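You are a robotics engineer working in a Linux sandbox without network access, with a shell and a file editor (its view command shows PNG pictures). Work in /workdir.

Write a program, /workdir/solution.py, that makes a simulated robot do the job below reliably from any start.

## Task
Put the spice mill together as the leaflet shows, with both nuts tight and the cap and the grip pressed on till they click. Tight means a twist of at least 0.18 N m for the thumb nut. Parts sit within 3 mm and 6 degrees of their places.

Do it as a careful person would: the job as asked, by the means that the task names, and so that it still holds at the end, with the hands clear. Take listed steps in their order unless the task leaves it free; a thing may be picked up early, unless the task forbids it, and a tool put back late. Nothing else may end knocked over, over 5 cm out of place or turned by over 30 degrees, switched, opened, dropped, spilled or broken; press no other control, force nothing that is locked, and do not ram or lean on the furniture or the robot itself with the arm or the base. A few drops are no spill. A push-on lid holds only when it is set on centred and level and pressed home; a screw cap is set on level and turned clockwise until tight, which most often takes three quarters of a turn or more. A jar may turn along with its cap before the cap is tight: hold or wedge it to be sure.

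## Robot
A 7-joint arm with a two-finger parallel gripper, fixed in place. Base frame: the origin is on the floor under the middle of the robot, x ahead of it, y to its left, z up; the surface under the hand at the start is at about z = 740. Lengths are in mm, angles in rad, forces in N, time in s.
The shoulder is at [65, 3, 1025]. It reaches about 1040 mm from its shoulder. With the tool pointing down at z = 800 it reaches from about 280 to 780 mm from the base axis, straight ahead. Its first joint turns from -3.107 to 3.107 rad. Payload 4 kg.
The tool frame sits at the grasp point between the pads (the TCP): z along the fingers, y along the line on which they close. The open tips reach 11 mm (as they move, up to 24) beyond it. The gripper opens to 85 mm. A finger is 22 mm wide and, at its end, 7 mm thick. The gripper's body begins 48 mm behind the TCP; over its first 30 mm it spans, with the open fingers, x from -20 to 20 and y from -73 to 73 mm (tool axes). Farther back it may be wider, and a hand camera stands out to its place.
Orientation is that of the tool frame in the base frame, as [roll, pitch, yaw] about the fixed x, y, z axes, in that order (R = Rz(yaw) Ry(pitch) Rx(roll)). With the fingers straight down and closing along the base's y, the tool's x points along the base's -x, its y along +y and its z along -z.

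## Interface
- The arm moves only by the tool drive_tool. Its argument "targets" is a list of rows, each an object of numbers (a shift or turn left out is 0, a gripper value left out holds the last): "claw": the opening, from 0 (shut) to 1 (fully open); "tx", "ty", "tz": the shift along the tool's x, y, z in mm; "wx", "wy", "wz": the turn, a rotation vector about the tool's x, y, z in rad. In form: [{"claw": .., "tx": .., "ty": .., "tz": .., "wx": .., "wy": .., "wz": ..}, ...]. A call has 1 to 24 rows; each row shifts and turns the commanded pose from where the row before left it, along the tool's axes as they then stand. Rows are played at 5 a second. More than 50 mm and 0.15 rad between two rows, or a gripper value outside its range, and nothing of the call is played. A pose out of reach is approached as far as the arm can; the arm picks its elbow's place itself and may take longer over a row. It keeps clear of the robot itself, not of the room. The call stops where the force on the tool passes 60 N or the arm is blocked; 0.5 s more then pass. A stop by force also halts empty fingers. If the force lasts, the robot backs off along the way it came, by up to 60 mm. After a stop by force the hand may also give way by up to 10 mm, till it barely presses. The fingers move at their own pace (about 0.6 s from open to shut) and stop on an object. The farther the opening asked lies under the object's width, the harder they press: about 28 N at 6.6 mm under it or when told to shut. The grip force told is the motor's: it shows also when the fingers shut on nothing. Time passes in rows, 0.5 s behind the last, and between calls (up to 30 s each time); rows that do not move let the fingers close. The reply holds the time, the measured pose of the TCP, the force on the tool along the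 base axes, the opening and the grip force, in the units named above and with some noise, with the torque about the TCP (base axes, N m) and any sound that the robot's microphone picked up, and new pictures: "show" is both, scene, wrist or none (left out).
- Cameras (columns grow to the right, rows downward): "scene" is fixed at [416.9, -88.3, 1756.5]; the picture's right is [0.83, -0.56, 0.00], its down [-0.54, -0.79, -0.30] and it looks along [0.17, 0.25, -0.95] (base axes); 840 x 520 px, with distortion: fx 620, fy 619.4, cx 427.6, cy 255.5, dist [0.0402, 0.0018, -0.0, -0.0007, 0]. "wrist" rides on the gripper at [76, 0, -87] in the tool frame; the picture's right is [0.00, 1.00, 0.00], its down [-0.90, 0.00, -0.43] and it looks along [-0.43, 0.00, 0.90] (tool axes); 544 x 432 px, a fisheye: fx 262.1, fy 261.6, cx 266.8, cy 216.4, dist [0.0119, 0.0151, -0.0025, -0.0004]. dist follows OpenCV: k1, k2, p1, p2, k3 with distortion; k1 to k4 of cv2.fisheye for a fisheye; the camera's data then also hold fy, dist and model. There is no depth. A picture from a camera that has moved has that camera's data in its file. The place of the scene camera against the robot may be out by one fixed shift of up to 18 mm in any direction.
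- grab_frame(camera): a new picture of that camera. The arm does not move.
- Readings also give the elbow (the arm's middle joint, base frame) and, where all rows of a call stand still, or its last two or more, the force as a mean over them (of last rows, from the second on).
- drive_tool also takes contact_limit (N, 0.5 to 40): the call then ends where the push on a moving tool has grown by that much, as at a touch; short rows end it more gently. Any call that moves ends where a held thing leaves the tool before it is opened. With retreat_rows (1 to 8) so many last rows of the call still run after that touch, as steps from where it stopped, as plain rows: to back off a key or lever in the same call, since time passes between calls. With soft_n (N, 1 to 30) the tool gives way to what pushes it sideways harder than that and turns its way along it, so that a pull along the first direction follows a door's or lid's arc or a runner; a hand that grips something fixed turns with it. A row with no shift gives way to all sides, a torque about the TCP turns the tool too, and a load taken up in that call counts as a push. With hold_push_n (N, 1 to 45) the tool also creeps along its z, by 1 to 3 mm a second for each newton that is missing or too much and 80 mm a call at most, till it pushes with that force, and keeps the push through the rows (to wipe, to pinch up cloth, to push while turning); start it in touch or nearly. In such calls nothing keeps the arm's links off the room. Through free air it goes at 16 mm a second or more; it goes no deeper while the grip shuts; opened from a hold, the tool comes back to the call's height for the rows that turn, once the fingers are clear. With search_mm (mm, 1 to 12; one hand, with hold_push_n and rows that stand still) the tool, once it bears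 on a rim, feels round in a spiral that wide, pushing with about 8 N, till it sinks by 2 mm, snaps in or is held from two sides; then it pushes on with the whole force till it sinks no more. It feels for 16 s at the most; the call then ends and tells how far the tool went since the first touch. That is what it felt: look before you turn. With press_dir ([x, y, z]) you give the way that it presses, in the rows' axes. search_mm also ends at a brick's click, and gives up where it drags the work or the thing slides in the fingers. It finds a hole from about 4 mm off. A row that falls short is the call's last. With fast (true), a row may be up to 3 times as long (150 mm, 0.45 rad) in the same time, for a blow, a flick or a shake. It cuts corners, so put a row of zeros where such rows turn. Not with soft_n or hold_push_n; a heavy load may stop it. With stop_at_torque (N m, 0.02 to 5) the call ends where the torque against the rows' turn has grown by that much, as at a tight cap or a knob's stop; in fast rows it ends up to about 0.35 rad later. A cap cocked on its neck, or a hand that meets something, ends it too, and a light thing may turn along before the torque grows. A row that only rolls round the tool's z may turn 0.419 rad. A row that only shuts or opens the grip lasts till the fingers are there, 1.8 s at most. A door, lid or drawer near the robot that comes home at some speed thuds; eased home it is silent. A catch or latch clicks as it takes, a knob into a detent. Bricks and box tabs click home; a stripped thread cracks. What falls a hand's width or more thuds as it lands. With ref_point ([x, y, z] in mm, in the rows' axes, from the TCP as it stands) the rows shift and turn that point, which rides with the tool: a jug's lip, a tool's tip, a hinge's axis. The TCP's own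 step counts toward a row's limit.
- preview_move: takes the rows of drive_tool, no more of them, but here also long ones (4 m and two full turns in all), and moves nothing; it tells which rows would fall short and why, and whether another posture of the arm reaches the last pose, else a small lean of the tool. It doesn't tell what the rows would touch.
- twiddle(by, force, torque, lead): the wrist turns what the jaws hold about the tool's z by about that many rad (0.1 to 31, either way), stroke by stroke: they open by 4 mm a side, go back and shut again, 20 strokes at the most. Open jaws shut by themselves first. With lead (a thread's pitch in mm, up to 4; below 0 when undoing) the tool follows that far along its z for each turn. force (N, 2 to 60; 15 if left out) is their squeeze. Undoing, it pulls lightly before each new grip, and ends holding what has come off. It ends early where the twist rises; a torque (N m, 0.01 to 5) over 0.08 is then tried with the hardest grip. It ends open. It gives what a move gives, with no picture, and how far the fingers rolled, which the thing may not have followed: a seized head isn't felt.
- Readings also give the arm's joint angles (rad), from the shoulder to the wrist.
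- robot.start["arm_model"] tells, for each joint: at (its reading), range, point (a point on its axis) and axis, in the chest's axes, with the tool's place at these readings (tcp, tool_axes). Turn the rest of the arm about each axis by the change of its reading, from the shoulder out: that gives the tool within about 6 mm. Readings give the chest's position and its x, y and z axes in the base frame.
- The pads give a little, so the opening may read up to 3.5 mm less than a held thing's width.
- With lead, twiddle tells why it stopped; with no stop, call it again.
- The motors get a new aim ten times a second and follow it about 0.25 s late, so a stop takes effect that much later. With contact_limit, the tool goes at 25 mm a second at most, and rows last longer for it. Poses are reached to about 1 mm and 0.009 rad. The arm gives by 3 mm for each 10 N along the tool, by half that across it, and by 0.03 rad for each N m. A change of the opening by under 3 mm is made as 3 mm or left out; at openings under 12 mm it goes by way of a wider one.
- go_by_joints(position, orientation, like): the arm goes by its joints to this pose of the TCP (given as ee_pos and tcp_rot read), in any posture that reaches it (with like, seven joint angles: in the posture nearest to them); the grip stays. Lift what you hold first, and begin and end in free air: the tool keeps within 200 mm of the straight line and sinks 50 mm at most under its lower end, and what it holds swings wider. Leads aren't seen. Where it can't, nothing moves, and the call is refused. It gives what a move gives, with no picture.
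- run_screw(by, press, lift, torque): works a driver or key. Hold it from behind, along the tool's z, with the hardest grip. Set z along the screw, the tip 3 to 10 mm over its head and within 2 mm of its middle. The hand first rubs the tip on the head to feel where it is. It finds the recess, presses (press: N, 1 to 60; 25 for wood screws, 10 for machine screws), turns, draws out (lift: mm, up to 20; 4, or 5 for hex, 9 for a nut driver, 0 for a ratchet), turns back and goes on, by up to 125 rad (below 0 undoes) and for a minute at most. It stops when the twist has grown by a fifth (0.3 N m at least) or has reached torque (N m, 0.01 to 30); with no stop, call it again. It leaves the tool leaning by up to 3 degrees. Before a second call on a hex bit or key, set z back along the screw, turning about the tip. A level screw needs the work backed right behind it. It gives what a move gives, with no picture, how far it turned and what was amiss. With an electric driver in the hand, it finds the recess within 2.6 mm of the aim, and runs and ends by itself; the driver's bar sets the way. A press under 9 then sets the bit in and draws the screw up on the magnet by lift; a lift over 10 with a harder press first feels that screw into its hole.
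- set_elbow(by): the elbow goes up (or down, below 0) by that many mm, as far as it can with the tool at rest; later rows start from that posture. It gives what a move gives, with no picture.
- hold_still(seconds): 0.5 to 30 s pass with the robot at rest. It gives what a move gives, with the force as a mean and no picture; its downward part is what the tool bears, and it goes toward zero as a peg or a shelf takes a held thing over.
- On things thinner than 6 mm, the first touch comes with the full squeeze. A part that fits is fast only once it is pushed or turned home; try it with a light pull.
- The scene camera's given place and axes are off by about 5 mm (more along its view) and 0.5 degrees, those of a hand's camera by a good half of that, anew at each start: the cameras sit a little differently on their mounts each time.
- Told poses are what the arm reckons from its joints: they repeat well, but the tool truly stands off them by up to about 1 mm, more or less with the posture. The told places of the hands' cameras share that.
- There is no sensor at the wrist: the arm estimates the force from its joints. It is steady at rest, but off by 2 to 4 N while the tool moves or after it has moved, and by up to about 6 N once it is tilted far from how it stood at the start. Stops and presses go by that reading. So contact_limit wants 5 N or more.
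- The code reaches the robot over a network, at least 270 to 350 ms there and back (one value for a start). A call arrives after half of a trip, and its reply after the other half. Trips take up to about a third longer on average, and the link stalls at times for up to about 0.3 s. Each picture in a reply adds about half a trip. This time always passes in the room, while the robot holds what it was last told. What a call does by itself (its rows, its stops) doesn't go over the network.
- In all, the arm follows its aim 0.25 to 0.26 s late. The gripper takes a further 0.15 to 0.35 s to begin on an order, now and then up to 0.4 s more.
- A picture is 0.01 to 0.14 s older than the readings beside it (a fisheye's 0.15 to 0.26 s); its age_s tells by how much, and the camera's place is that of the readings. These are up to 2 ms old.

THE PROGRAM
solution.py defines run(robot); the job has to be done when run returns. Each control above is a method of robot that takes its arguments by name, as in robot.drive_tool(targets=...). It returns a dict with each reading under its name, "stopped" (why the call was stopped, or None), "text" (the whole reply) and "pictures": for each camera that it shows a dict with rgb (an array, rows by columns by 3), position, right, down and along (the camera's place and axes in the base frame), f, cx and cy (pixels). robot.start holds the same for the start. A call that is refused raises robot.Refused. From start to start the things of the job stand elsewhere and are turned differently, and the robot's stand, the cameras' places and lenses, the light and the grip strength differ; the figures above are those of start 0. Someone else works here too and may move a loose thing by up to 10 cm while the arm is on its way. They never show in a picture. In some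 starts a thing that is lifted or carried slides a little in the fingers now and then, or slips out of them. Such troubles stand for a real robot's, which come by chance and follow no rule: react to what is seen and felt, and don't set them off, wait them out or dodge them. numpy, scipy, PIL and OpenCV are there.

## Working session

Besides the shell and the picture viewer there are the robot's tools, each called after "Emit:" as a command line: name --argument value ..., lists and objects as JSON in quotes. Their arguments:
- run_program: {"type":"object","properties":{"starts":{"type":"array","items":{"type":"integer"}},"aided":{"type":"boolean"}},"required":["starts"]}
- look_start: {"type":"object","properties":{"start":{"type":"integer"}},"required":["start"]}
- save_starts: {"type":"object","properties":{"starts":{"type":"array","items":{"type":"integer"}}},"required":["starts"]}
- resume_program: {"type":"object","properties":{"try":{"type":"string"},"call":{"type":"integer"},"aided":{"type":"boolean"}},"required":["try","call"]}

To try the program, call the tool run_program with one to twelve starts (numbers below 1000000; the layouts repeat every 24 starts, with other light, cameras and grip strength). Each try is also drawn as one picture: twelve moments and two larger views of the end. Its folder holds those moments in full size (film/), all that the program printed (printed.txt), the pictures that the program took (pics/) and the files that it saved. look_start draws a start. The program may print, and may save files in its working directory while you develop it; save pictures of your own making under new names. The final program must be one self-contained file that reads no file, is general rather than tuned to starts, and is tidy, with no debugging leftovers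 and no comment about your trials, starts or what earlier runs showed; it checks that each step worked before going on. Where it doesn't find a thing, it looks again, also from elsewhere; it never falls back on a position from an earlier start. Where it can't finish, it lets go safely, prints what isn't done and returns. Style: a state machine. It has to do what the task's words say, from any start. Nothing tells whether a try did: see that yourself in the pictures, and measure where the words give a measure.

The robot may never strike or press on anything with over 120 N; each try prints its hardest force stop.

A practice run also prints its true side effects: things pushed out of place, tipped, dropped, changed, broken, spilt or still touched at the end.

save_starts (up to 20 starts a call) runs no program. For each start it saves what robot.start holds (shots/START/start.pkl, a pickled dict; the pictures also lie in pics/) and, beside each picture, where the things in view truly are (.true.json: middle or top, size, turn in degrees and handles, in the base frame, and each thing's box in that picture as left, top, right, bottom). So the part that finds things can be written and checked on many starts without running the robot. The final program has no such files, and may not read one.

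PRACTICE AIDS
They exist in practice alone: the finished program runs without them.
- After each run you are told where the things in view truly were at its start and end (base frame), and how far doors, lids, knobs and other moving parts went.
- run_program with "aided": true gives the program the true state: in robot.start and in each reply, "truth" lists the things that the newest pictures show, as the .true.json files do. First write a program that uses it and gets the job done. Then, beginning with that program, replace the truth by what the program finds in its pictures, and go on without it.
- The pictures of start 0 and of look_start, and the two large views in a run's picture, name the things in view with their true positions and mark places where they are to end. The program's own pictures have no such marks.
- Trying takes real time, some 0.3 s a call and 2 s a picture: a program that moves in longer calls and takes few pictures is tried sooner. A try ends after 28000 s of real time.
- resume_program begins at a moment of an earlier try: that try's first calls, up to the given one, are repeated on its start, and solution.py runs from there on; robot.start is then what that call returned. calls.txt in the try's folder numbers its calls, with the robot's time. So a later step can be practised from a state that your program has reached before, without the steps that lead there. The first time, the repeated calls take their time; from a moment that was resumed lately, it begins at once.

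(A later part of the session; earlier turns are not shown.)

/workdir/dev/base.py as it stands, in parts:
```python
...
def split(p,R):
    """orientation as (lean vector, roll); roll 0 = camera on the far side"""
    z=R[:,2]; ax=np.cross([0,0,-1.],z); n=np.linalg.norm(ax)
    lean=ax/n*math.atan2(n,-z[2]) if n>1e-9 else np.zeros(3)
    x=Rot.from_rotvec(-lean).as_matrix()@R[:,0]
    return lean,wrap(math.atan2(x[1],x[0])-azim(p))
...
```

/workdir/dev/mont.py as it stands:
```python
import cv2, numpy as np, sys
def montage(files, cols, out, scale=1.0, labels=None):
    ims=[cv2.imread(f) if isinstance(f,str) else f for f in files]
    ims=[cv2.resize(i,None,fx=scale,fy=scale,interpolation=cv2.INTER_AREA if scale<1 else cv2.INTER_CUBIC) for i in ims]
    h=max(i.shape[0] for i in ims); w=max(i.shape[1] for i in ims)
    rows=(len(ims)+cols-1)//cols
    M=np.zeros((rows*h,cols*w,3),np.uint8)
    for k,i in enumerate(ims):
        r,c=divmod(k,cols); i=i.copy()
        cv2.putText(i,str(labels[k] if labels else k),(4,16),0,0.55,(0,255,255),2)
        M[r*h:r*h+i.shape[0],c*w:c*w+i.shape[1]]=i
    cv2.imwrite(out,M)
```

Emit:
run_program --starts '[0,1,5,7,9,12,13,15,19,21,22,23]'

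```text
start 0: the program ran to its end; ended at 19 s after 6 calls; force stops 0; side effects: none; picture: runs/006_start0/film.png
truly, at the start (base frame, mm): spice mill body middle [618.0, 80.0, 792.0], turned -61.0 degrees; spice catcher middle [668.0, 382.0, 762.0], turned -93.0 degrees; mill deck middle [762.0, 337.0, 756.0], turned -93.0 degrees; grinding ring middle [578.0, 286.0, 755.0], turned -93.0 degrees; grinding spindle middle [662.0, 272.0, 805.0], turned -93.0 degrees; brass hopper middle [754.0, -172.0, 767.0], turned -92.0 degrees; hopper cover middle [665.0, -109.0, 750.0], turned -92.0 degrees; red collar middle [663.0, -189.0, 750.0], turned -92.0 degrees; crank arm middle [571.0, -194.0, 756.0], turned -62.0 degrees; thumb nut middle [585.0, 426.0, 752.0], turned -93.0 degrees; thumb nut middle [582.0, 364.0, 752.0], turned -93.0 degrees; spindle cap middle [661.0, -249.0, 753.0], turned -92.0 degrees; crank grip middle [491.0, -104.0, 753.0], turned 49.0 degrees; blue mill tray middle [662.0, -169.0, 746.0], turned -92.0 degrees
truly, at the end (base frame, mm): spice mill body middle [618.0, 80.0, 792.0], turned -61.0 degrees; spice catcher middle [668.0, 382.0, 762.0], turned -93.0 degrees; mill deck middle [762.0, 337.0, 756.0], turned -93.0 degrees; grinding ring middle [578.0, 286.0, 755.0], turned -93.0 degrees; grinding spindle middle [662.0, 272.0, 805.0], turned -93.0 degrees; brass hopper middle [754.0, -172.0, 767.0], turned -92.0 degrees; hopper cover middle [665.0, -109.0, 750.0], turned -92.0 degrees; red collar middle [663.0, -189.0, 750.0], turned -92.0 degrees; crank arm middle [571.0, -194.0, 756.0], turned -62.0 degrees; thumb nut middle [585.0, 426.0, 752.0], turned -93.0 degrees; thumb nut middle [582.0,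 364.0, 752.0], turned -93.0 degrees; spindle cap middle [661.0, -249.0, 753.0], turned -92.0 degrees; crank grip middle [491.0, -104.0, 753.0], turned 49.0 degrees; blue mill tray middle [662.0, -169.0, 746.0], turned -92.0 degrees; tea towel middle [442.0, -499.0, 764.0], its own corners [[556.0, -515.0, 741.0], [463.0, -470.0, 741.0], [323.0, -545.0, 741.0], [390.0, -458.0, 741.0]], 19% lying open
[2.149, -0.75, 1.389, 1.546, 0.745, 1.71, 2.447]
time_s: 8.5
ee_pos: [457.0, 51.5, 994.7]
tcp_rot: [-3.142, 0.002, 0.134]
ft_force: [2.4, 2.5, -0.8]
moment: [-0.36, 0.39, 0.2]
opening: 85.3
grip_force: 0.1
joint angles: [0.122, 0.271, -0.005, 1.712, 0.002, 1.159, 0.007]
elbow: [172.0, 8.0, 1430.0]
chest position: [-0.0, -0.1, 1024.7]
chest axes: [[1.0, 0.0, 0.0], [0.0, 1.0, 0.0], [0.0, 0.0, 1.0]]
[572.01446217 278.52532996 913.02638436] True
[0.44, 0.515, -0.082, 1.74, 0.101, 0.443, -0.089] [572.7 278.1 913.7]
[553.44696552  64.13469074 913.0319367 ] True
[0.108, 0.356, -0.021, 2.023, 0.024, 0.316, -0.026] [553.5  63.2 913.2]
[ 550.96996535 -143.53380183  913.03748904] True
[-0.25, 0.379, 0.052, 1.981, -0.063, 0.339, 0.063] [ 550.2 -144.4  913.4]
[ 406.99033767 -101.4640168   913.03748904] True
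[-0.229, 0.093, 0.066, 2.409, -0.037, 0.195, 0.042] [ 406.4 -101.4  912.4]

start 1: the program ran to its end; ended at 20 s after 6 calls; force stops 0; side effects: none; picture: runs/006_start1/film.png
truly, at the start (base frame, mm): spice mill body middle [455.0, 483.0, 792.0], turned 177.0 degrees; spice catcher middle [256.0, 728.0, 762.0], turned -42.0 degrees; mill deck middle [350.0, 773.0, 756.0], turned -42.0 degrees; grinding ring middle [274.0, 598.0, 755.0], turned -42.0 degrees; grinding spindle middle [338.0, 654.0, 805.0], turned -42.0 degrees; brass hopper middle [740.0, 380.0, 767.0], turned -43.0 degrees; hopper cover middle [635.0, 354.0, 750.0], turned -43.0 degrees; red collar middle [694.0, 300.0, 750.0], turned -43.0 degrees; crank arm middle [583.0, 286.0, 756.0], turned 101.0 degrees; thumb nut middle [169.0, 691.0, 752.0], turned -42.0 degrees; thumb nut middle [216.0, 650.0, 752.0], turned -42.0 degrees; spindle cap middle [738.0, 259.0, 753.0], turned -43.0 degrees; crank grip middle [700.0, 222.0, 759.0], turned -8.0 degrees
truly, at the end (base frame, mm): spice mill body middle [455.0, 483.0, 792.0], turned 177.0 degrees; spice catcher middle [256.0, 728.0, 762.0], turned -42.0 degrees; mill deck middle [350.0, 773.0, 756.0], turned -42.0 degrees; grinding ring middle [274.0, 598.0, 755.0], turned -42.0 degrees; grinding spindle middle [338.0, 654.0, 805.0], turned -42.0 degrees; brass hopper middle [740.0, 380.0, 767.0], turned -43.0 degrees; hopper cover middle [635.0, 354.0, 750.0], turned -43.0 degrees; red collar middle [694.0, 300.0, 750.0], turned -43.0 degrees; crank arm middle [583.0, 286.0, 756.0], turned 101.0 degrees; thumb nut middle [169.0, 691.0, 752.0], turned -42.0 degrees; thumb nut middle [216.0, 650.0, 752.0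], turned -42.0 degrees; spindle cap middle [738.0, 259.0, 753.0], turned -43.0 degrees; crank grip middle [700.0, 222.0, 759.0], turned -8.0 degrees; blue mill tray middle [678.0, 312.0, 746.0], turned -43.0 degrees; tea towel middle [736.0, -41.0, 764.0], its own corners [[828.0, 28.0, 741.0], [730.0, -6.0, 741.0], [685.0, -157.0, 741.0], [670.0, -48.0, 741.0]], 19% lying open
[-0.045, 0.229, -0.674, 1.545, 0.143, 1.419, 2.508]
time_s: 8.8
ee_pos: [317.3, 306.1, 994.9]
tcp_rot: [-3.138, 0.002, 0.873]
ft_force: [0.7, -1.3, 0.7]
moment: [0.22, -0.02, 0.06]
opening: 85.2
grip_force: 0.0
joint angles: [0.815, 0.272, -0.065, 1.71, 0.016, 1.161, -0.012]
elbow: [141.2, 77.9, 1430.3]
chest position: [0.1, 0.1, 1024.7]
chest axes: [[1.0, 0.0, 0.0], [0.0, 1.0, 0.0], [0.0, 0.0, 1.0]]
[251.86135352 593.99705801 913.13189386] True
[1.18, 0.6, -0.113, 1.592, 0.136, 0.51, -0.105] [253.6 593.9 912. ]
[411.76662343 417.71854534 913.08739932] True
[0.831, 0.449, -0.051, 1.864, 0.068, 0.387, -0.059] [413.  417.3 912.7]
[580.97391073 256.58051816 913.04290479] True
[0.464, 0.506, 0.016, 1.756, -0.014, 0.429, 0.016] [581.9 255.5 914.1]
[446.4034578  190.31745759 913.04290479] True
[0.468, 0.23, 0.012, 2.222, 0.0, 0.237, 0.002] [447.  190.5 913. ]

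start 5: the program ran to its end; ended at 19 s after 6 calls; force stops 0; side effects: none; picture: runs/006_start5/film.png
truly, at the start (base frame, mm): spice mill body middle [612.0, -139.0, 792.0], turned -153.0 degrees; spice catcher middle [661.0, 185.0, 762.0], turned -95.0 degrees; mill deck middle [753.0, 138.0, 756.0], turned -95.0 degrees; grinding ring middle [567.0, 93.0, 755.0], turned -95.0 degrees; grinding spindle middle [651.0, 76.0, 805.0], turned -95.0 degrees; brass hopper middle [744.0, -370.0, 767.0], turned -90.0 degrees; hopper cover middle [654.0, -310.0, 750.0], turned -90.0 degrees; red collar middle [654.0, -390.0, 750.0], turned -90.0 degrees; crank arm middle [562.0, -329.0, 756.0], turned -90.0 degrees; thumb nut middle [579.0, 232.0, 752.0], turned -95.0 degrees; thumb nut middle [574.0, 170.0, 752.0], turned -95.0 degrees; spindle cap middle [654.0, -450.0, 753.0], turned -90.0 degrees; crank grip middle [623.0, -456.0, 758.0], turned 54.0 degrees
truly, at the end (base frame, mm): spice mill body middle [612.0, -139.0, 792.0], turned -153.0 degrees; spice catcher middle [661.0, 185.0, 762.0], turned -95.0 degrees; mill deck middle [753.0, 138.0, 756.0], turned -95.0 degrees; grinding ring middle [567.0, 93.0, 755.0], turned -95.0 degrees; grinding spindle middle [651.0, 76.0, 805.0], turned -95.0 degrees; brass hopper middle [744.0, -370.0, 767.0], turned -90.0 degrees; hopper cover middle [654.0, -310.0, 750.0], turned -90.0 degrees; red collar middle [654.0, -390.0, 750.0], turned -90.0 degrees; crank arm middle [562.0, -329.0, 756.0], turned -90.0 degrees; thumb nut middle [579.0, 232.0, 752.0], turned -95.0 degrees; thumb nut middle [574.0, 170.0, 752.0], turned -95.0 degrees; spindle cap middle [654.0, -450.0, 753.0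], turned -90.0 degrees; crank grip middle [623.0, -456.0, 758.0], turned 54.0 degrees; blue mill tray middle [652.0, -370.0, 746.0], turned -90.0 degrees
[-0.216, 0.225, 0.384, 1.436, -0.086, 1.496, -2.545]
time_s: 8.8
ee_pos: [454.2, -68.5, 994.5]
tcp_rot: [3.14, 0.004, -0.176]
ft_force: [0.6, -0.3, -0.2]
moment: [0.01, -0.01, 0.09]
opening: 85.1
grip_force: 0.1
joint angles: [-0.176, 0.272, -0.002, 1.712, 0.002, 1.161, -0.002]
elbow: [169.9, -25.0, 1429.9]
chest position: [0.1, -0.1, 1024.8]
chest axes: [[1.0, 0.0, 0.0], [0.0, 1.0, 0.0], [0.0, 0.0, 1.0]]
[546.86845964 126.08013356 913.09932079] True
[0.176, 0.367, -0.096, 2.007, 0.11, 0.323, -0.098] [546.4 126.3 913.7]
[540.10566457 -83.27049883 913.06686166] True
[-0.201, 0.337, -0.028, 2.054, 0.009, 0.3, 0.005] [540.5 -83.  913.3]
[ 549.98816863 -300.36740168  913.03440253] True
[-0.517, 0.497, 0.052, 1.772, -0.077, 0.429, 0.073] [ 550.9 -299.8  913.4]
[ 422.10232656 -221.97600293  913.03440253] True
[-0.52, 0.222, 0.044, 2.234, -0.073, 0.241, 0.08] [ 422.8 -222.2  912.9]

start 7: the program ran to its end; ended at 19 s after 6 calls; force stops 0; side effects: none; picture: runs/006_start7/film.png
truly, at the start (base frame, mm): spice mill body middle [684.0, -18.0, 792.0], turned 164.0 degrees; spice catcher middle [668.0, 259.0, 762.0], turned -92.0 degrees; mill deck middle [762.0, 215.0, 756.0], turned -92.0 degrees; grinding ring middle [578.0, 162.0, 755.0], turned -92.0 degrees; grinding spindle middle [662.0, 149.0, 805.0], turned -92.0 degrees; brass hopper middle [744.0, -270.0, 767.0], turned -90.0 degrees; hopper cover middle [654.0, -210.0, 750.0], turned -90.0 degrees; red collar middle [654.0, -290.0, 750.0], turned -90.0 degrees; crank arm middle [572.0, -277.0, 756.0], turned -73.0 degrees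; thumb nut middle [584.0, 302.0, 752.0], turned -92.0 degrees; thumb nut middle [581.0, 240.0, 752.0], turned -92.0 degrees; spindle cap middle [654.0, -350.0, 753.0], turned -90.0 degrees; crank grip middle [483.0, -322.0, 753.0], turned 141.0 degrees; blue mill tray middle [652.0, -270.0, 746.0], turned -90.0 degrees; tea towel middle [442.0, -599.0, 764.0], its own corners [[556.0, -615.0, 741.0], [463.0, -570.0, 741.0], [324.0, -645.0, 741.0], [390.0, -558.0, 741.0]], 19% lying open
truly, at the end (base frame, mm): spice mill body middle [684.0, -18.0, 792.0], turned 164.0 degrees; spice catcher middle [668.0, 259.0, 762.0], turned -92.0 degrees; mill deck middle [762.0, 215.0, 756.0], turned -92.0 degrees; grinding ring middle [578.0, 162.0, 755.0], turned -92.0 degrees; grinding spindle middle [662.0, 149.0, 805.0], turned -92.0 degrees; brass hopper middle [744.0, -270.0, 767.0], turned -90.0 degrees; hopper cover middle [654.0, -210.0, 750.0], turned -90.0 degrees; red collar middle [654.0, -290.0, 750.0], turned -90.0 degrees; crank arm middle [572.0, -277.0, 756.0], turned -73.0 degrees; thumb nut middle [584.0, 302.0, 752.0], turned -92.0 degrees; thumb nut middle [581.0, 240.0, 752.0], turned -92.0 degrees; spindle cap middle [654.0, -350.0, 753.0], turned -90.0 degrees; crank grip middle [483.0, -322.0, 753.0], turned 141.0 degrees; blue mill tray middle [652.0, -270.0, 746.0], turned -90.0 degrees
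[-0.38, 0.471, 0.426, 1.323, -0.19, 1.389, -2.34]
time_s: 8.2
ee_pos: [459.4, -16.2, 994.7]
tcp_rot: [3.138, 0.0, -0.038]
ft_force: [-0.9, 0.0, 1.0]
moment: [0.19, -0.08, 0.04]
opening: 85.1
grip_force: 0.1
joint angles: [-0.054, 0.269, -0.016, 1.716, 0.007, 1.157, -0.002]
elbow: [171.1, -11.0, 1430.0]
chest position: [0.1, -0.1, 1024.6]
chest axes: [[1.0, 0.0, 0.0], [0.0, 1.0, 0.0], [0.0, 0.0, 1.0]]
[578.03859924 183.2136849  913.16987217] True
[0.264, 0.456, -0.098, 1.848, 0.101, 0.396, -0.087] [579.1 183.4 913.9]
[566.70811423 -20.43221857 913.09986887] True
[-0.068, 0.377, -0.03, 1.988, 0.021, 0.335, -0.017] [567.1 -20.8 912.7]
[ 570.97870911 -225.25238939  913.02986557] True
[-0.391, 0.468, 0.04, 1.829, -0.061, 0.403, 0.059] [ 570.7 -225.2  912.3]
[ 433.7200843  -164.75387771  913.02986557] True
[-0.391, 0.19, 0.035, 2.283, -0.056, 0.227, 0.063] [ 433.3 -164.   911.7]

start 9: the program ran to its end; ended at 18 s after 6 calls; force stops 0; side effects: none; picture: runs/006_start9/film.png
truly, at the start (base frame, mm): spice mill body middle [574.0, -469.0, 792.0], turned -150.0 degrees; spice catcher middle [770.0, -245.0, 762.0], turned -135.0 degrees; mill deck middle [810.0, -341.0, 756.0], turned -135.0 degrees; grinding ring middle [639.0, -255.0, 755.0], turned -135.0 degrees; grinding spindle middle [692.0, -322.0, 805.0], turned -135.0 degrees; brass hopper middle [441.0, -682.0, 767.0], turned -135.0 degrees; hopper cover middle [420.0, -576.0, 750.0], turned -135.0 degrees; red collar middle [363.0, -632.0, 750.0], turned -135.0 degrees; crank arm middle [322.0, -560.0, 756.0], turned -146.0 degrees; thumb nut middle [737.0, -156.0, 752.0], turned -135.0 degrees; thumb nut middle [694.0, -200.0, 752.0], turned -135.0 degrees; spindle cap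 middle [321.0, -675.0, 753.0], turned -135.0 degrees; crank grip middle [255.0, -516.0, 753.0], turned -10.0 degrees
truly, at the end (base frame, mm): spice mill body middle [574.0, -469.0, 792.0], turned -150.0 degrees; spice catcher middle [770.0, -245.0, 762.0], turned -135.0 degrees; mill deck middle [810.0, -341.0, 756.0], turned -135.0 degrees; grinding ring middle [639.0, -255.0, 755.0], turned -135.0 degrees; grinding spindle middle [692.0, -322.0, 805.0], turned -135.0 degrees; brass hopper middle [441.0, -682.0, 767.0], turned -135.0 degrees; hopper cover middle [420.0, -576.0, 750.0], turned -135.0 degrees; red collar middle [363.0, -632.0, 750.0], turned -135.0 degrees; crank arm middle [322.0, -560.0, 756.0], turned -146.0 degrees; thumb nut middle [737.0, -156.0, 752.0], turned -135.0 degrees; thumb nut middle [694.0, -200.0, 752.0], turned -135.0 degrees; spindle cap middle [321.0, -675.0, 753.0], turned -135.0 degrees; crank grip middle [255.0, -516.0, 753.0], turned -10.0 degrees; blue mill tray middle [376.0, -617.0, 746.0], turned -135.0 degrees; tea towel middle [-6.0, -701.0, 764.0], its own corners [[64.0, -793.0, 741.0], [30.0, -695.0, 741.0], [-122.0, -650.0, 741.0], [-13.0, -635.0, 741.0]], 19% lying open
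[-0.614, 0.262, 0.41, 1.395, -0.105, 1.508, -2.122]
time_s: 7.6
ee_pos: [358.4, -266.3, 994.5]
tcp_rot: [3.14, 0.002, -0.733]
ft_force: [-0.3, 0.8, 0.4]
moment: [-0.2, -0.17, 0.06]
opening: 85.1
grip_force: 0.0
joint angles: [-0.733, 0.271, -0.003, 1.712, 0.003, 1.159, -0.005]
elbow: [140.1, -79.0, 1430.1]
chest position: [0.0, -0.1, 1024.7]
chest axes: [[1.0, 0.0, 0.0], [0.0, 1.0, 0.0], [0.0, 0.0, 1.0]]
[ 650.6455604  -243.3151902   913.07834521] True
[-0.431, 0.62, -0.061, 1.543, 0.063, 0.532, -0.044] [ 650.9 -241.4  913.8]
[ 486.03917167 -379.68302523  913.03741489] True
[-0.73, 0.49, 0.0, 1.784, -0.009, 0.422, 0.014] [ 486.8 -379.1  913.2]
[ 333.15454174 -523.07501413  912.99648456] True
[-1.068, 0.527, 0.037, 1.719, -0.056, 0.449, 0.059] [ 334.2 -523.5  912.9]
[ 263.70884265 -390.11902563  912.99648456] True
[-1.07, 0.25, 0.031, 2.19, -0.059, 0.253, 0.072] [ 264.5 -390.6  913.2]

start 12: the program ran to its end; ended at 19 s after 6 calls; force stops 0; side effects: none; picture: runs/006_start12/film.png
truly, at the start (base frame, mm): spice mill body middle [670.0, 32.0, 792.0], turned -30.0 degrees; spice catcher middle [668.0, 326.0, 762.0], turned -91.0 degrees; mill deck middle [764.0, 285.0, 756.0], turned -91.0 degrees; grinding ring middle [581.0, 227.0, 755.0], turned -91.0 degrees; grinding spindle middle [666.0, 216.0, 805.0], turned -91.0 degrees; brass hopper middle [744.0, -220.0, 767.0], turned -90.0 degrees; hopper cover middle [654.0, -160.0, 750.0], turned -90.0 degrees; red collar middle [654.0, -240.0, 750.0], turned -90.0 degrees; crank arm middle [600.0, -405.0, 751.0], turned -143.0 degrees; thumb nut middle [583.0, 367.0, 752.0], turned -91.0 degrees; thumb nut middle [582.0, 305.0, 752.0], turned -91.0 degrees; spindle cap middle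 [654.0, -300.0, 753.0], turned -90.0 degrees; crank grip middle [497.0, -242.0, 753.0], turned 73.0 degrees; blue mill tray middle [652.0, -220.0, 746.0], turned -90.0 degrees; tea towel middle [442.0, -549.0, 764.0], its own corners [[556.0, -565.0, 741.0], [462.0, -520.0, 741.0], [323.0, -595.0, 741.0], [390.0, -508.0, 741.0]], 19% lying open
truly, at the end (base frame, mm): spice mill body middle [670.0, 32.0, 792.0], turned -30.0 degrees; spice catcher middle [668.0, 326.0, 762.0], turned -91.0 degrees; mill deck middle [764.0, 285.0, 756.0], turned -91.0 degrees; grinding ring middle [581.0, 227.0, 755.0], turned -91.0 degrees; grinding spindle middle [666.0, 216.0, 805.0], turned -91.0 degrees; brass hopper middle [744.0, -220.0, 767.0], turned -90.0 degrees; hopper cover middle [654.0, -160.0, 750.0], turned -90.0 degrees; red collar middle [654.0, -240.0, 750.0], turned -90.0 degrees; crank arm middle [600.0, -405.0, 751.0], turned -143.0 degrees; thumb nut middle [583.0, 367.0, 752.0], turned -91.0 degrees; thumb nut middle [582.0, 305.0, 752.0], turned -91.0 degrees; spindle cap middle [654.0, -300.0, 753.0], turned -90.0 degrees; crank grip middle [497.0, -242.0, 753.0], turned 73.0 degrees; blue mill tray middle [652.0, -220.0, 746.0], turned -90.0 degrees; tea towel middle [442.0, -549.0, 764.0], its own corners [[556.0, -565.0, 741.0], [462.0, -520.0, 741.0], [323.0, -595.0, 741.0], [390.0, -508.0, 741.0]], 19% lying open
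[-0.215, 0.49, 0.504, 1.41, -0.239, 1.3, -2.41]
time_s: 8.5
ee_pos: [458.8, 25.0, 994.7]
tcp_rot: [3.138, -0.002, 0.061]
ft_force: [0.7, -0.8, -0.9]
moment: [0.19, -0.09, -0.25]
opening: 85.2
grip_force: 0.0
joint angles: [0.038, 0.269, -0.028, 1.716, 0.01, 1.155, -0.009]
elbow: [171.8, -1.1, 1431.1]
chest position: [-0.1, 0.0, 1024.7]
chest axes: [[1.0, 0.0, 0.0], [0.0, 1.0, 0.0], [0.0, 0.0, 1.0]]
[576.718526   243.92031314 913.0684917 ] True
[0.358, 0.496, -0.108, 1.782, 0.11, 0.424, -0.094] [576.3 244.  913. ]
[557.76192757  30.965564   913.06149321] True
[0.017, 0.36, -0.047, 2.014, 0.028, 0.325, -0.019] [557.6  30.7 912.8]
[ 555.52431791 -178.05728096  913.05449473] True
[-0.326, 0.41, 0.031, 1.932, -0.056, 0.356, 0.061] [ 555.5 -177.7  911.9]
[ 414.35787988 -127.34202908  913.05449473] True
[-0.335, 0.126, 0.023, 2.363, -0.056, 0.208, 0.068] [ 414.8 -127.7  912.8]

start 13: the program ran to its end; ended at 19 s after 6 calls; force stops 0; side effects: none; picture: runs/006_start13/film.png
truly, at the start (base frame, mm): spice mill body middle [711.0, 75.0, 792.0], turned 127.0 degrees; spice catcher middle [661.0, 374.0, 762.0], turned -94.0 degrees; mill deck middle [754.0, 327.0, 756.0], turned -94.0 degrees; grinding ring middle [568.0, 281.0, 755.0], turned -94.0 degrees; grinding spindle middle [652.0, 265.0, 805.0], turned -94.0 degrees; brass hopper middle [744.0, -170.0, 767.0], turned -90.0 degrees; hopper cover middle [654.0, -110.0, 750.0], turned -90.0 degrees; red collar middle [654.0, -190.0, 750.0], turned -90.0 degrees; crank arm middle [584.0, -147.0, 756.0], turned 103.0 degrees; thumb nut middle [578.0, 420.0, 752.0], turned -94.0 degrees; thumb nut middle [574.0, 359.0, 752.0], turned -94.0 degrees; spindle cap middle [654.0, -250.0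, 753.0], turned -90.0 degrees; crank grip middle [582.0, -356.0, 753.0], turned -57.0 degrees; tea towel middle [442.0, -499.0, 764.0], its own corners [[556.0, -515.0, 741.0], [463.0, -470.0, 741.0], [323.0, -545.0, 741.0], [390.0, -458.0, 741.0]], 19% lying open; blue mill tray middle [652.0, -170.0, 746.0], turned -90.0 degrees
truly, at the end (base frame, mm): spice mill body middle [711.0, 75.0, 792.0], turned 127.0 degrees; spice catcher middle [661.0, 374.0, 762.0], turned -94.0 degrees; mill deck middle [754.0, 327.0, 756.0], turned -94.0 degrees; grinding ring middle [568.0, 281.0, 755.0], turned -94.0 degrees; grinding spindle middle [652.0, 265.0, 805.0], turned -94.0 degrees; brass hopper middle [744.0, -170.0, 767.0], turned -90.0 degrees; hopper cover middle [654.0, -110.0, 750.0], turned -90.0 degrees; red collar middle [654.0, -190.0, 750.0], turned -90.0 degrees; crank arm middle [584.0, -147.0, 756.0], turned 103.0 degrees; thumb nut middle [578.0, 420.0, 752.0], turned -94.0 degrees; thumb nut middle [574.0, 359.0, 752.0], turned -94.0 degrees; spindle cap middle [654.0, -250.0, 753.0], turned -90.0 degrees; crank grip middle [582.0, -356.0, 753.0], turned -57.0 degrees; blue mill tray middle [652.0, -170.0, 746.0], turned -90.0 degrees; tea towel middle [442.0, -499.0, 764.0], its own corners [[556.0, -515.0, 741.0], [463.0, -470.0, 741.0], [323.0, -545.0, 741.0], [390.0, -458.0, 741.0]], 19% lying open
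[-0.276, 0.204, 0.424, 1.798, -0.091, 1.162, -2.417]
time_s: 8.5
ee_pos: [455.8, 54.4, 994.9]
tcp_rot: [-3.14, 0.002, 0.138]
ft_force: [-0.6, -1.8, -1.2]
moment: [0.54, 0.01, 0.11]
opening: 85.2
grip_force: 0.1
joint angles: [0.119, 0.271, -0.017, 1.712, 0.003, 1.161, 0.0]
elbow: [172.1, 8.0, 1430.1]
chest position: [-0.0, -0.0, 1024.8]
chest axes: [[1.0, 0.0, 0.0], [0.0, 1.0, 0.0], [0.0, 0.0, 1.0]]
[565.62179075 281.68850714 913.03913867] True
[0.452, 0.51, -0.084, 1.756, 0.12, 0.435, -0.106] [565.9 282.1 912.7]
[549.19283867  67.71523122 913.05288457] True
[0.11, 0.349, -0.031, 2.035, 0.04, 0.305, -0.033] [549.7  67.7 912.8]
[ 548.94706757 -139.41011     913.06663048] True
[-0.246, 0.375, 0.044, 1.986, -0.052, 0.335, 0.051] [ 550.  -139.4  913.7]
[404.69783807 -98.27424015 913.06663048] True
[-0.232, 0.086, 0.052, 2.414, -0.03, 0.195, 0.033] [404.8 -98.1 913.1]

start 15: the program ran to its end; ended at 19 s after 6 calls; force stops 0; side effects: none; picture: runs/006_start15/film.png
truly, at the start (base frame, mm): spice mill body middle [506.0, 503.0, 792.0], turned -136.0 degrees; spice catcher middle [301.0, 679.0, 762.0], turned -42.0 degrees; mill deck middle [395.0, 724.0, 756.0], turned -42.0 degrees; grinding ring middle [319.0, 548.0, 755.0], turned -42.0 degrees; grinding spindle middle [383.0, 605.0, 805.0], turned -42.0 degrees; brass hopper middle [753.0, 378.0, 767.0], turned -39.0 degrees; hopper cover middle [650.0, 345.0, 750.0], turned -39.0 degrees; red collar middle [712.0, 295.0, 750.0], turned -39.0 degrees; crank arm middle [607.0, 261.0, 756.0], turned -39.0 degrees; thumb nut middle [214.0, 642.0, 752.0], turned -42.0 degrees; thumb nut middle [260.0, 601.0, 752.0], turned -42.0 degrees; spindle cap middle [759.0, 257.0, 753.0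], turned -39.0 degrees; crank grip middle [699.0, 155.0, 759.0], turned -160.0 degrees; tea towel middle [771.0, -76.0, 764.0], its own corners [[863.0, -7.0, 741.0], [765.0, -41.0, 741.0], [720.0, -192.0, 741.0], [706.0, -84.0, 741.0]], 19% lying open; blue mill tray middle [695.0, 306.0, 746.0], turned -39.0 degrees
truly, at the end (base frame, mm): spice mill body middle [506.0, 503.0, 792.0], turned -136.0 degrees; spice catcher middle [301.0, 679.0, 762.0], turned -42.0 degrees; mill deck middle [395.0, 724.0, 756.0], turned -42.0 degrees; grinding ring middle [319.0, 548.0, 755.0], turned -42.0 degrees; grinding spindle middle [383.0, 605.0, 805.0], turned -42.0 degrees; brass hopper middle [753.0, 378.0, 767.0], turned -39.0 degrees; hopper cover middle [650.0, 345.0, 750.0], turned -39.0 degrees; red collar middle [712.0, 295.0, 750.0], turned -39.0 degrees; crank arm middle [607.0, 261.0, 756.0], turned -39.0 degrees; thumb nut middle [214.0, 642.0, 752.0], turned -42.0 degrees; thumb nut middle [260.0, 601.0, 752.0], turned -42.0 degrees; spindle cap middle [759.0, 257.0, 753.0], turned -39.0 degrees; crank grip middle [699.0, 155.0, 759.0], turned -160.0 degrees; blue mill tray middle [695.0, 306.0, 746.0], turned -39.0 degrees; tea towel middle [771.0, -76.0, 764.0], its own corners [[863.0, -7.0, 741.0], [765.0, -41.0, 741.0], [720.0, -192.0, 741.0], [706.0, -84.0, 741.0]], 19% lying open
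[-0.611, 0.447, -1.121, 1.609, 0.408, 1.347, 2.58]
time_s: 8.9
ee_pos: [338.4, 286.7, 994.6]
tcp_rot: [-3.141, -0.002, 0.803]
ft_force: [-1.3, 0.6, 0.8]
moment: [-0.08, -0.23, -0.18]
opening: 85.1
grip_force: 0.1
joint angles: [0.782, 0.267, -0.017, 1.717, 0.003, 1.154, 0.002]
elbow: [143.1, 75.1, 1431.0]
chest position: [0.0, -0.1, 1024.7]
chest axes: [[1.0, 0.0, 0.0], [0.0, 1.0, 0.0], [0.0, 0.0, 1.0]]
[299.90296899 552.72445951 913.07022292] True
[1.096, 0.555, -0.098, 1.67, 0.124, 0.475, -0.11] [300.1 553.  913. ]
[447.30229468 399.16897151 913.06120532] True
[0.759, 0.466, -0.051, 1.826, 0.052, 0.41, -0.044] [447.9 399.3 913.4]
[604.62530466 255.90999074 913.05218772] True
[0.466, 0.55, 0.04, 1.676, -0.04, 0.476, 0.037] [605.1 255.3 912.6]
[468.87521328 192.09845033 913.05218772] True
[0.471, 0.271, 0.038, 2.155, -0.021, 0.274, 0.023] [468.7 192.2 913.2]

start 19: the program ran to its end; ended at 19 s after 6 calls; force stops 0; side effects: none; picture: runs/006_start19/film.png
truly, at the start (base frame, mm): spice mill body middle [534.0, 506.0, 792.0], turned 149.0 degrees; spice catcher middle [289.0, 695.0, 762.0], turned -41.0 degrees; mill deck middle [383.0, 742.0, 756.0], turned -41.0 degrees; grinding ring middle [309.0, 565.0, 755.0], turned -41.0 degrees; grinding spindle middle [372.0, 623.0, 805.0], turned -41.0 degrees; brass hopper middle [752.0, 371.0, 767.0], turned -45.0 degrees; hopper cover middle [646.0, 349.0, 750.0], turned -45.0 degrees; red collar middle [703.0, 293.0, 750.0], turned -45.0 degrees; crank arm middle [772.0, 82.0, 751.0], turned 41.0 degrees; thumb nut middle [203.0, 657.0, 752.0], turned -41.0 degrees; thumb nut middle [250.0, 616.0, 752.0], turned -41.0 degrees; spindle cap middle [745.0, 250.0, 753.0], turned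 -45.0 degrees; crank grip middle [705.0, 206.0, 759.0], turned 82.0 degrees; blue mill tray middle [687.0, 305.0, 746.0], turned -45.0 degrees
truly, at the end (base frame, mm): spice mill body middle [534.0, 506.0, 792.0], turned 149.0 degrees; spice catcher middle [289.0, 695.0, 762.0], turned -41.0 degrees; mill deck middle [383.0, 742.0, 756.0], turned -41.0 degrees; grinding ring middle [309.0, 565.0, 755.0], turned -41.0 degrees; grinding spindle middle [372.0, 623.0, 805.0], turned -41.0 degrees; brass hopper middle [752.0, 371.0, 767.0], turned -45.0 degrees; hopper cover middle [646.0, 349.0, 750.0], turned -45.0 degrees; red collar middle [703.0, 293.0, 750.0], turned -45.0 degrees; crank arm middle [772.0, 82.0, 751.0], turned 41.0 degrees; thumb nut middle [203.0, 657.0, 752.0], turned -41.0 degrees; thumb nut middle [250.0, 616.0, 752.0], turned -41.0 degrees; spindle cap middle [745.0, 250.0, 753.0], turned -45.0 degrees; crank grip middle [705.0, 206.0, 759.0], turned 82.0 degrees; blue mill tray middle [687.0, 305.0, 746.0], turned -45.0 degrees; tea towel middle [771.0, -76.0, 764.0], its own corners [[863.0, -7.0, 741.0], [765.0, -41.0, 741.0], [720.0, -192.0, 741.0], [706.0, -84.0, 741.0]], 19% lying open
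[0.578, 0.452, -0.096, 1.246, 0.042, 1.447, 2.473]
time_s: 8.6
ee_pos: [330.7, 294.2, 995.5]
tcp_rot: [3.14, 0.002, 0.831]
ft_force: [-0.2, -0.5, 0.8]
moment: [0.17, 0.03, 0.21]
opening: 85.2
grip_force: 0.0
joint angles: [0.859, 0.269, 0.044, 1.714, -0.012, 1.161, 0.019]
elbow: [137.2, 80.9, 1429.9]
chest position: [0.0, 0.1, 1024.7]
chest axes: [[1.0, 0.0, 0.0], [0.0, 1.0, 0.0], [0.0, 0.0, 1.0]]
[285.41665783 573.51039687 913.10981791] True
[1.148, 0.579, -0.068, 1.62, 0.079, 0.499, -0.061] [286.2 574.2 913.4]
[437.28866755 410.87875269 913.07148414] True
[0.819, 0.469, -0.01, 1.826, 0.014, 0.403, -0.012] [437.9 411.3 912.3]
[598.75491446 260.18196906 913.03315036] True
[0.476, 0.543, 0.045, 1.693, -0.061, 0.463, 0.054] [599.  260.2 911.6]
[463.67152011 194.97095335 913.03315036] True
[0.473, 0.267, 0.033, 2.169, -0.047, 0.26, 0.051] [463.9 194.8 911.9]

start 21: the program ran to its end; ended at 19 s after 6 calls; force stops 0; side effects: none; picture: runs/006_start21/film.png
truly, at the start (base frame, mm): spice mill body middle [472.0, 440.0, 792.0], turned -111.0 degrees; spice catcher middle [304.0, 699.0, 762.0], turned -48.0 degrees; mill deck middle [402.0, 734.0, 756.0], turned -48.0 degrees; grinding ring middle [307.0, 568.0, 755.0], turned -48.0 degrees; grinding spindle middle [377.0, 617.0, 805.0], turned -48.0 degrees; brass hopper middle [760.0, 364.0, 767.0], turned -45.0 degrees; hopper cover middle [654.0, 343.0, 750.0], turned -45.0 degrees; red collar middle [711.0, 286.0, 750.0], turned -45.0 degrees; crank arm middle [650.0, 222.0, 756.0], turned 4.0 degrees; thumb nut middle [213.0, 672.0, 752.0], turned -48.0 degrees; thumb nut middle [255.0, 626.0, 752.0], turned -48.0 degrees; spindle cap middle [754.0, 244.0, 753.0], turned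 -45.0 degrees; crank grip middle [658.0, 94.0, 753.0], turned -133.0 degrees
truly, at the end (base frame, mm): spice mill body middle [472.0, 440.0, 792.0], turned -111.0 degrees; spice catcher middle [304.0, 699.0, 762.0], turned -48.0 degrees; mill deck middle [402.0, 734.0, 756.0], turned -48.0 degrees; grinding ring middle [307.0, 568.0, 755.0], turned -48.0 degrees; grinding spindle middle [377.0, 617.0, 805.0], turned -48.0 degrees; brass hopper middle [760.0, 364.0, 767.0], turned -45.0 degrees; hopper cover middle [654.0, 343.0, 750.0], turned -45.0 degrees; red collar middle [711.0, 286.0, 750.0], turned -45.0 degrees; crank arm middle [650.0, 222.0, 756.0], turned 4.0 degrees; thumb nut middle [213.0, 672.0, 752.0], turned -48.0 degrees; thumb nut middle [255.0, 626.0, 752.0], turned -48.0 degrees; spindle cap middle [754.0, 244.0, 753.0], turned -45.0 degrees; crank grip middle [658.0, 94.0, 753.0], turned -133.0 degrees; blue mill tray middle [695.0, 299.0, 746.0], turned -45.0 degrees; tea towel middle [771.0, -76.0, 764.0], its own corners [[863.0, -7.0, 741.0], [765.0, -41.0, 741.0], [720.0, -192.0, 741.0], [706.0, -84.0, 741.0]], 19% lying open
[0.747, 0.274, -0.084, 1.499, 0.024, 1.368, 2.311]
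time_s: 8.1
ee_pos: [340.8, 285.0, 994.6]
tcp_rot: [-3.138, 0.0, 0.796]
ft_force: [0.2, -0.6, -0.5]
moment: [0.1, 0.04, 0.19]
opening: 85.0
grip_force: 0.1
joint angles: [0.782, 0.269, -0.005, 1.716, -0.002, 1.157, 0.009]
elbow: [143.0, 74.9, 1429.8]
chest position: [-0.0, 0.0, 1024.9]
chest axes: [[1.0, 0.0, 0.0], [0.0, 1.0, 0.0], [0.0, 0.0, 1.0]]
[300.85566045 557.52113658 913.03102942] True
[1.096, 0.565, -0.096, 1.653, 0.12, 0.485, -0.101] [302.6 556.9 912.6]
[447.59078137 392.79025021 913.03314632] True
[0.763, 0.456, -0.037, 1.848, 0.052, 0.394, -0.051] [448.4 391.6 913.6]
[604.61873948 239.49381535 913.03526322] True
[0.428, 0.534, 0.026, 1.702, -0.021, 0.461, 0.019] [605.8 237.6 913.7]
[467.30862201 179.11226486 913.03526322] True
[0.429, 0.255, 0.021, 2.178, -0.007, 0.262, 0.007] [467.5 178.  913.9]

start 22: the program ran to its end; ended at 19 s after 6 calls; force stops 0; side effects: none; picture: runs/006_start22/film.png
truly, at the start (base frame, mm): spice mill body middle [687.0, 0.0, 792.0], turned 173.0 degrees; spice catcher middle [663.0, 317.0, 762.0], turned -96.0 degrees; mill deck middle [755.0, 268.0, 756.0], turned -96.0 degrees; grinding ring middle [568.0, 226.0, 755.0], turned -96.0 degrees; grinding spindle middle [652.0, 208.0, 805.0], turned -96.0 degrees; brass hopper middle [754.0, -213.0, 767.0], turned -89.0 degrees; hopper cover middle [663.0, -155.0, 750.0], turned -89.0 degrees; red collar middle [665.0, -235.0, 750.0], turned -89.0 degrees; crank arm middle [538.0, -405.0, 751.0], turned -168.0 degrees; thumb nut middle [582.0, 366.0, 752.0], turned -96.0 degrees; thumb nut middle [576.0, 304.0, 752.0], turned -96.0 degrees; spindle cap middle [666.0, -295.0, 753.0], turned -89.0 degrees; crank grip middle [565.0, -231.0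, 759.0], turned 26.0 degrees; blue mill tray middle [663.0, -215.0, 746.0], turned -89.0 degrees; tea towel middle [442.0, -549.0, 764.0], its own corners [[556.0, -565.0, 741.0], [463.0, -520.0, 741.0], [324.0, -595.0, 741.0], [390.0, -508.0, 741.0]], 19% lying open
truly, at the end (base frame, mm): spice mill body middle [687.0, 0.0, 792.0], turned 173.0 degrees; spice catcher middle [663.0, 317.0, 762.0], turned -96.0 degrees; mill deck middle [755.0, 268.0, 756.0], turned -96.0 degrees; grinding ring middle [568.0, 226.0, 755.0], turned -96.0 degrees; grinding spindle middle [652.0, 208.0, 805.0], turned -96.0 degrees; brass hopper middle [754.0, -213.0, 767.0], turned -89.0 degrees; hopper cover middle [663.0, -155.0, 750.0], turned -89.0 degrees; red collar middle [665.0, -235.0, 750.0], turned -89.0 degrees; crank arm middle [538.0, -405.0, 751.0], turned -168.0 degrees; thumb nut middle [582.0, 366.0, 752.0], turned -96.0 degrees; thumb nut middle [576.0, 304.0, 752.0], turned -96.0 degrees; spindle cap middle [666.0, -295.0, 753.0], turned -89.0 degrees; crank grip middle [565.0, -231.0, 759.0], turned 26.0 degrees; blue mill tray middle [663.0, -215.0, 746.0], turned -89.0 degrees; tea towel middle [442.0, -549.0, 764.0], its own corners [[556.0, -565.0, 741.0], [463.0, -520.0, 741.0], [324.0, -595.0, 741.0], [390.0, -508.0, 741.0]], 19% lying open
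[-0.143, 0.435, 0.541, 1.464, -0.227, 1.304, -2.438]
time_s: 8.6
ee_pos: [459.2, 18.5, 994.6]
tcp_rot: [-3.14, 0.005, 0.04]
ft_force: [1.1, -0.6, 0.9]
moment: [0.04, 0.18, 0.07]
opening: 85.3
grip_force: 0.0
joint angles: [0.03, 0.272, -0.016, 1.71, 0.003, 1.162, -0.005]
elbow: [173.0, -2.1, 1429.9]
chest position: [-0.1, -0.1, 1024.6]
chest axes: [[1.0, 0.0, 0.0], [0.0, 1.0, 0.0], [0.0, 0.0, 1.0]]
[581.63464623 232.32873806 913.0497144 ] True
[0.358, 0.492, -0.086, 1.789, 0.11, 0.415, -0.091] [580.7 233.1 913.4]
[570.94967201  23.52891543 913.08684481] True
[0.012, 0.382, -0.035, 1.979, 0.026, 0.333, -0.012] [571.3  23.2 913.4]
[ 576.00844479 -183.09629038  913.12397522] True
[-0.323, 0.447, 0.033, 1.861, -0.061, 0.386, 0.065] [ 578.  -183.2  913.9]
[ 434.63436101 -132.96278427  913.12397522] True
[-0.335, 0.171, 0.019, 2.309, -0.063, 0.213, 0.075] [ 436.6 -133.9  912.7]

start 23: the program ran to its end; ended at 19 s after 6 calls; force stops 0; side effects: none; picture: runs/006_start23/film.png
truly, at the start (base frame, mm): spice mill body middle [587.0, -25.0, 792.0], turned -175.0 degrees; spice catcher middle [665.0, 278.0, 762.0], turned -96.0 degrees; mill deck middle [756.0, 228.0, 756.0], turned -96.0 degrees; grinding ring middle [569.0, 188.0, 755.0], turned -96.0 degrees; grinding spindle middle [652.0, 169.0, 805.0], turned -96.0 degrees; brass hopper middle [747.0, -246.0, 767.0], turned -94.0 degrees; hopper cover middle [661.0, -180.0, 750.0], turned -94.0 degrees; red collar middle [656.0, -260.0, 750.0], turned -94.0 degrees; crank arm middle [557.0, -267.0, 756.0], turned -63.0 degrees; thumb nut middle [584.0, 327.0, 752.0], turned -96.0 degrees; thumb nut middle [577.0, 266.0, 752.0], turned -96.0 degrees; spindle cap middle [652.0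, -320.0, 753.0], turned -94.0 degrees; crank grip middle [549.0, -435.0, 753.0], turned -139.0 degrees; tea towel middle [442.0, -599.0, 764.0], its own corners [[556.0, -615.0, 741.0], [463.0, -570.0, 741.0], [324.0, -645.0, 741.0], [390.0, -558.0, 741.0]], 19% lying open; blue mill tray middle [655.0, -240.0, 746.0], turned -94.0 degrees
truly, at the end (base frame, mm): spice mill body middle [587.0, -25.0, 792.0], turned -175.0 degrees; spice catcher middle [665.0, 278.0, 762.0], turned -96.0 degrees; mill deck middle [756.0, 228.0, 756.0], turned -96.0 degrees; grinding ring middle [569.0, 188.0, 755.0], turned -96.0 degrees; grinding spindle middle [652.0, 169.0, 805.0], turned -96.0 degrees; brass hopper middle [747.0, -246.0, 767.0], turned -94.0 degrees; hopper cover middle [661.0, -180.0, 750.0], turned -94.0 degrees; red collar middle [656.0, -260.0, 750.0], turned -94.0 degrees; crank arm middle [557.0, -267.0, 756.0], turned -63.0 degrees; thumb nut middle [584.0, 327.0, 752.0], turned -96.0 degrees; thumb nut middle [577.0, 266.0, 752.0], turned -96.0 degrees; spindle cap middle [652.0, -320.0, 753.0], turned -94.0 degrees; crank grip middle [549.0, -435.0, 753.0], turned -139.0 degrees; blue mill tray middle [655.0, -240.0, 746.0], turned -94.0 degrees
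[-0.752, 0.295, 0.042, 1.497, -0.012, 1.349, -2.344]
time_s: 8.2
ee_pos: [459.8, 0.4, 994.7]
tcp_rot: [-3.14, -0.003, -0.004]
ft_force: [-1.6, 0.7, 1.0]
moment: [-0.27, -0.38, -0.01]
opening: 85.3
grip_force: 0.1
joint angles: [-0.033, 0.267, -0.037, 1.717, 0.009, 1.152, -0.009]
elbow: [170.8, -9.2, 1430.8]
chest position: [-0.1, 0.2, 1024.9]
chest axes: [[1.0, 0.0, 0.0], [0.0, 1.0, 0.0], [0.0, 0.0, 1.0]]
[562.87542044 197.94111739 913.04701895] True
[0.286, 0.44, -0.115, 1.881, 0.12, 0.386, -0.101] [561.3 198.4 912.7]
[5.49059909e+02 3.45932084e-01 9.13049478e+02] True
[-0.033, 0.34, -0.038, 2.047, 0.045, 0.309, -0.035] [5.485e+02 1.000e-01 9.128e+02]
[ 550.89561824 -196.5166663   913.05193652] True
[-0.351, 0.415, 0.04, 1.916, -0.037, 0.372, 0.04] [ 551.7 -196.6  913. ]
[ 411.65762397 -140.7243644   913.05193652] True
[-0.337, 0.129, 0.049, 2.353, -0.017, 0.22, 0.026] [ 412.5 -140.7  913.7]
```

```bash
cd /workdir/dev; ls ../runs/006_start0/pics; python -c "
from mont import *
import glob
fs=[]
for s in (0,19,22):
    fs+=sorted(glob.glob('../runs/006_start%d/pics/*_wrist.png'%s))[1:]
montage([cv2.imread(f)[::-1,::-1].copy() for f in fs],4,'m1.png',0.85,[f.split('/')[-3][4:]+f.split('/')[-1][:3] for f in fs])
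"
```

```text
000_scene.json
000_scene.png
000_wrist.json
000_wrist.png
003_scene.json
003_scene.png
004_wrist.json
004_wrist.png
005_wrist.json
005_wrist.png
007_wrist.json
007_wrist.png
008_wrist.json
008_wrist.png
```

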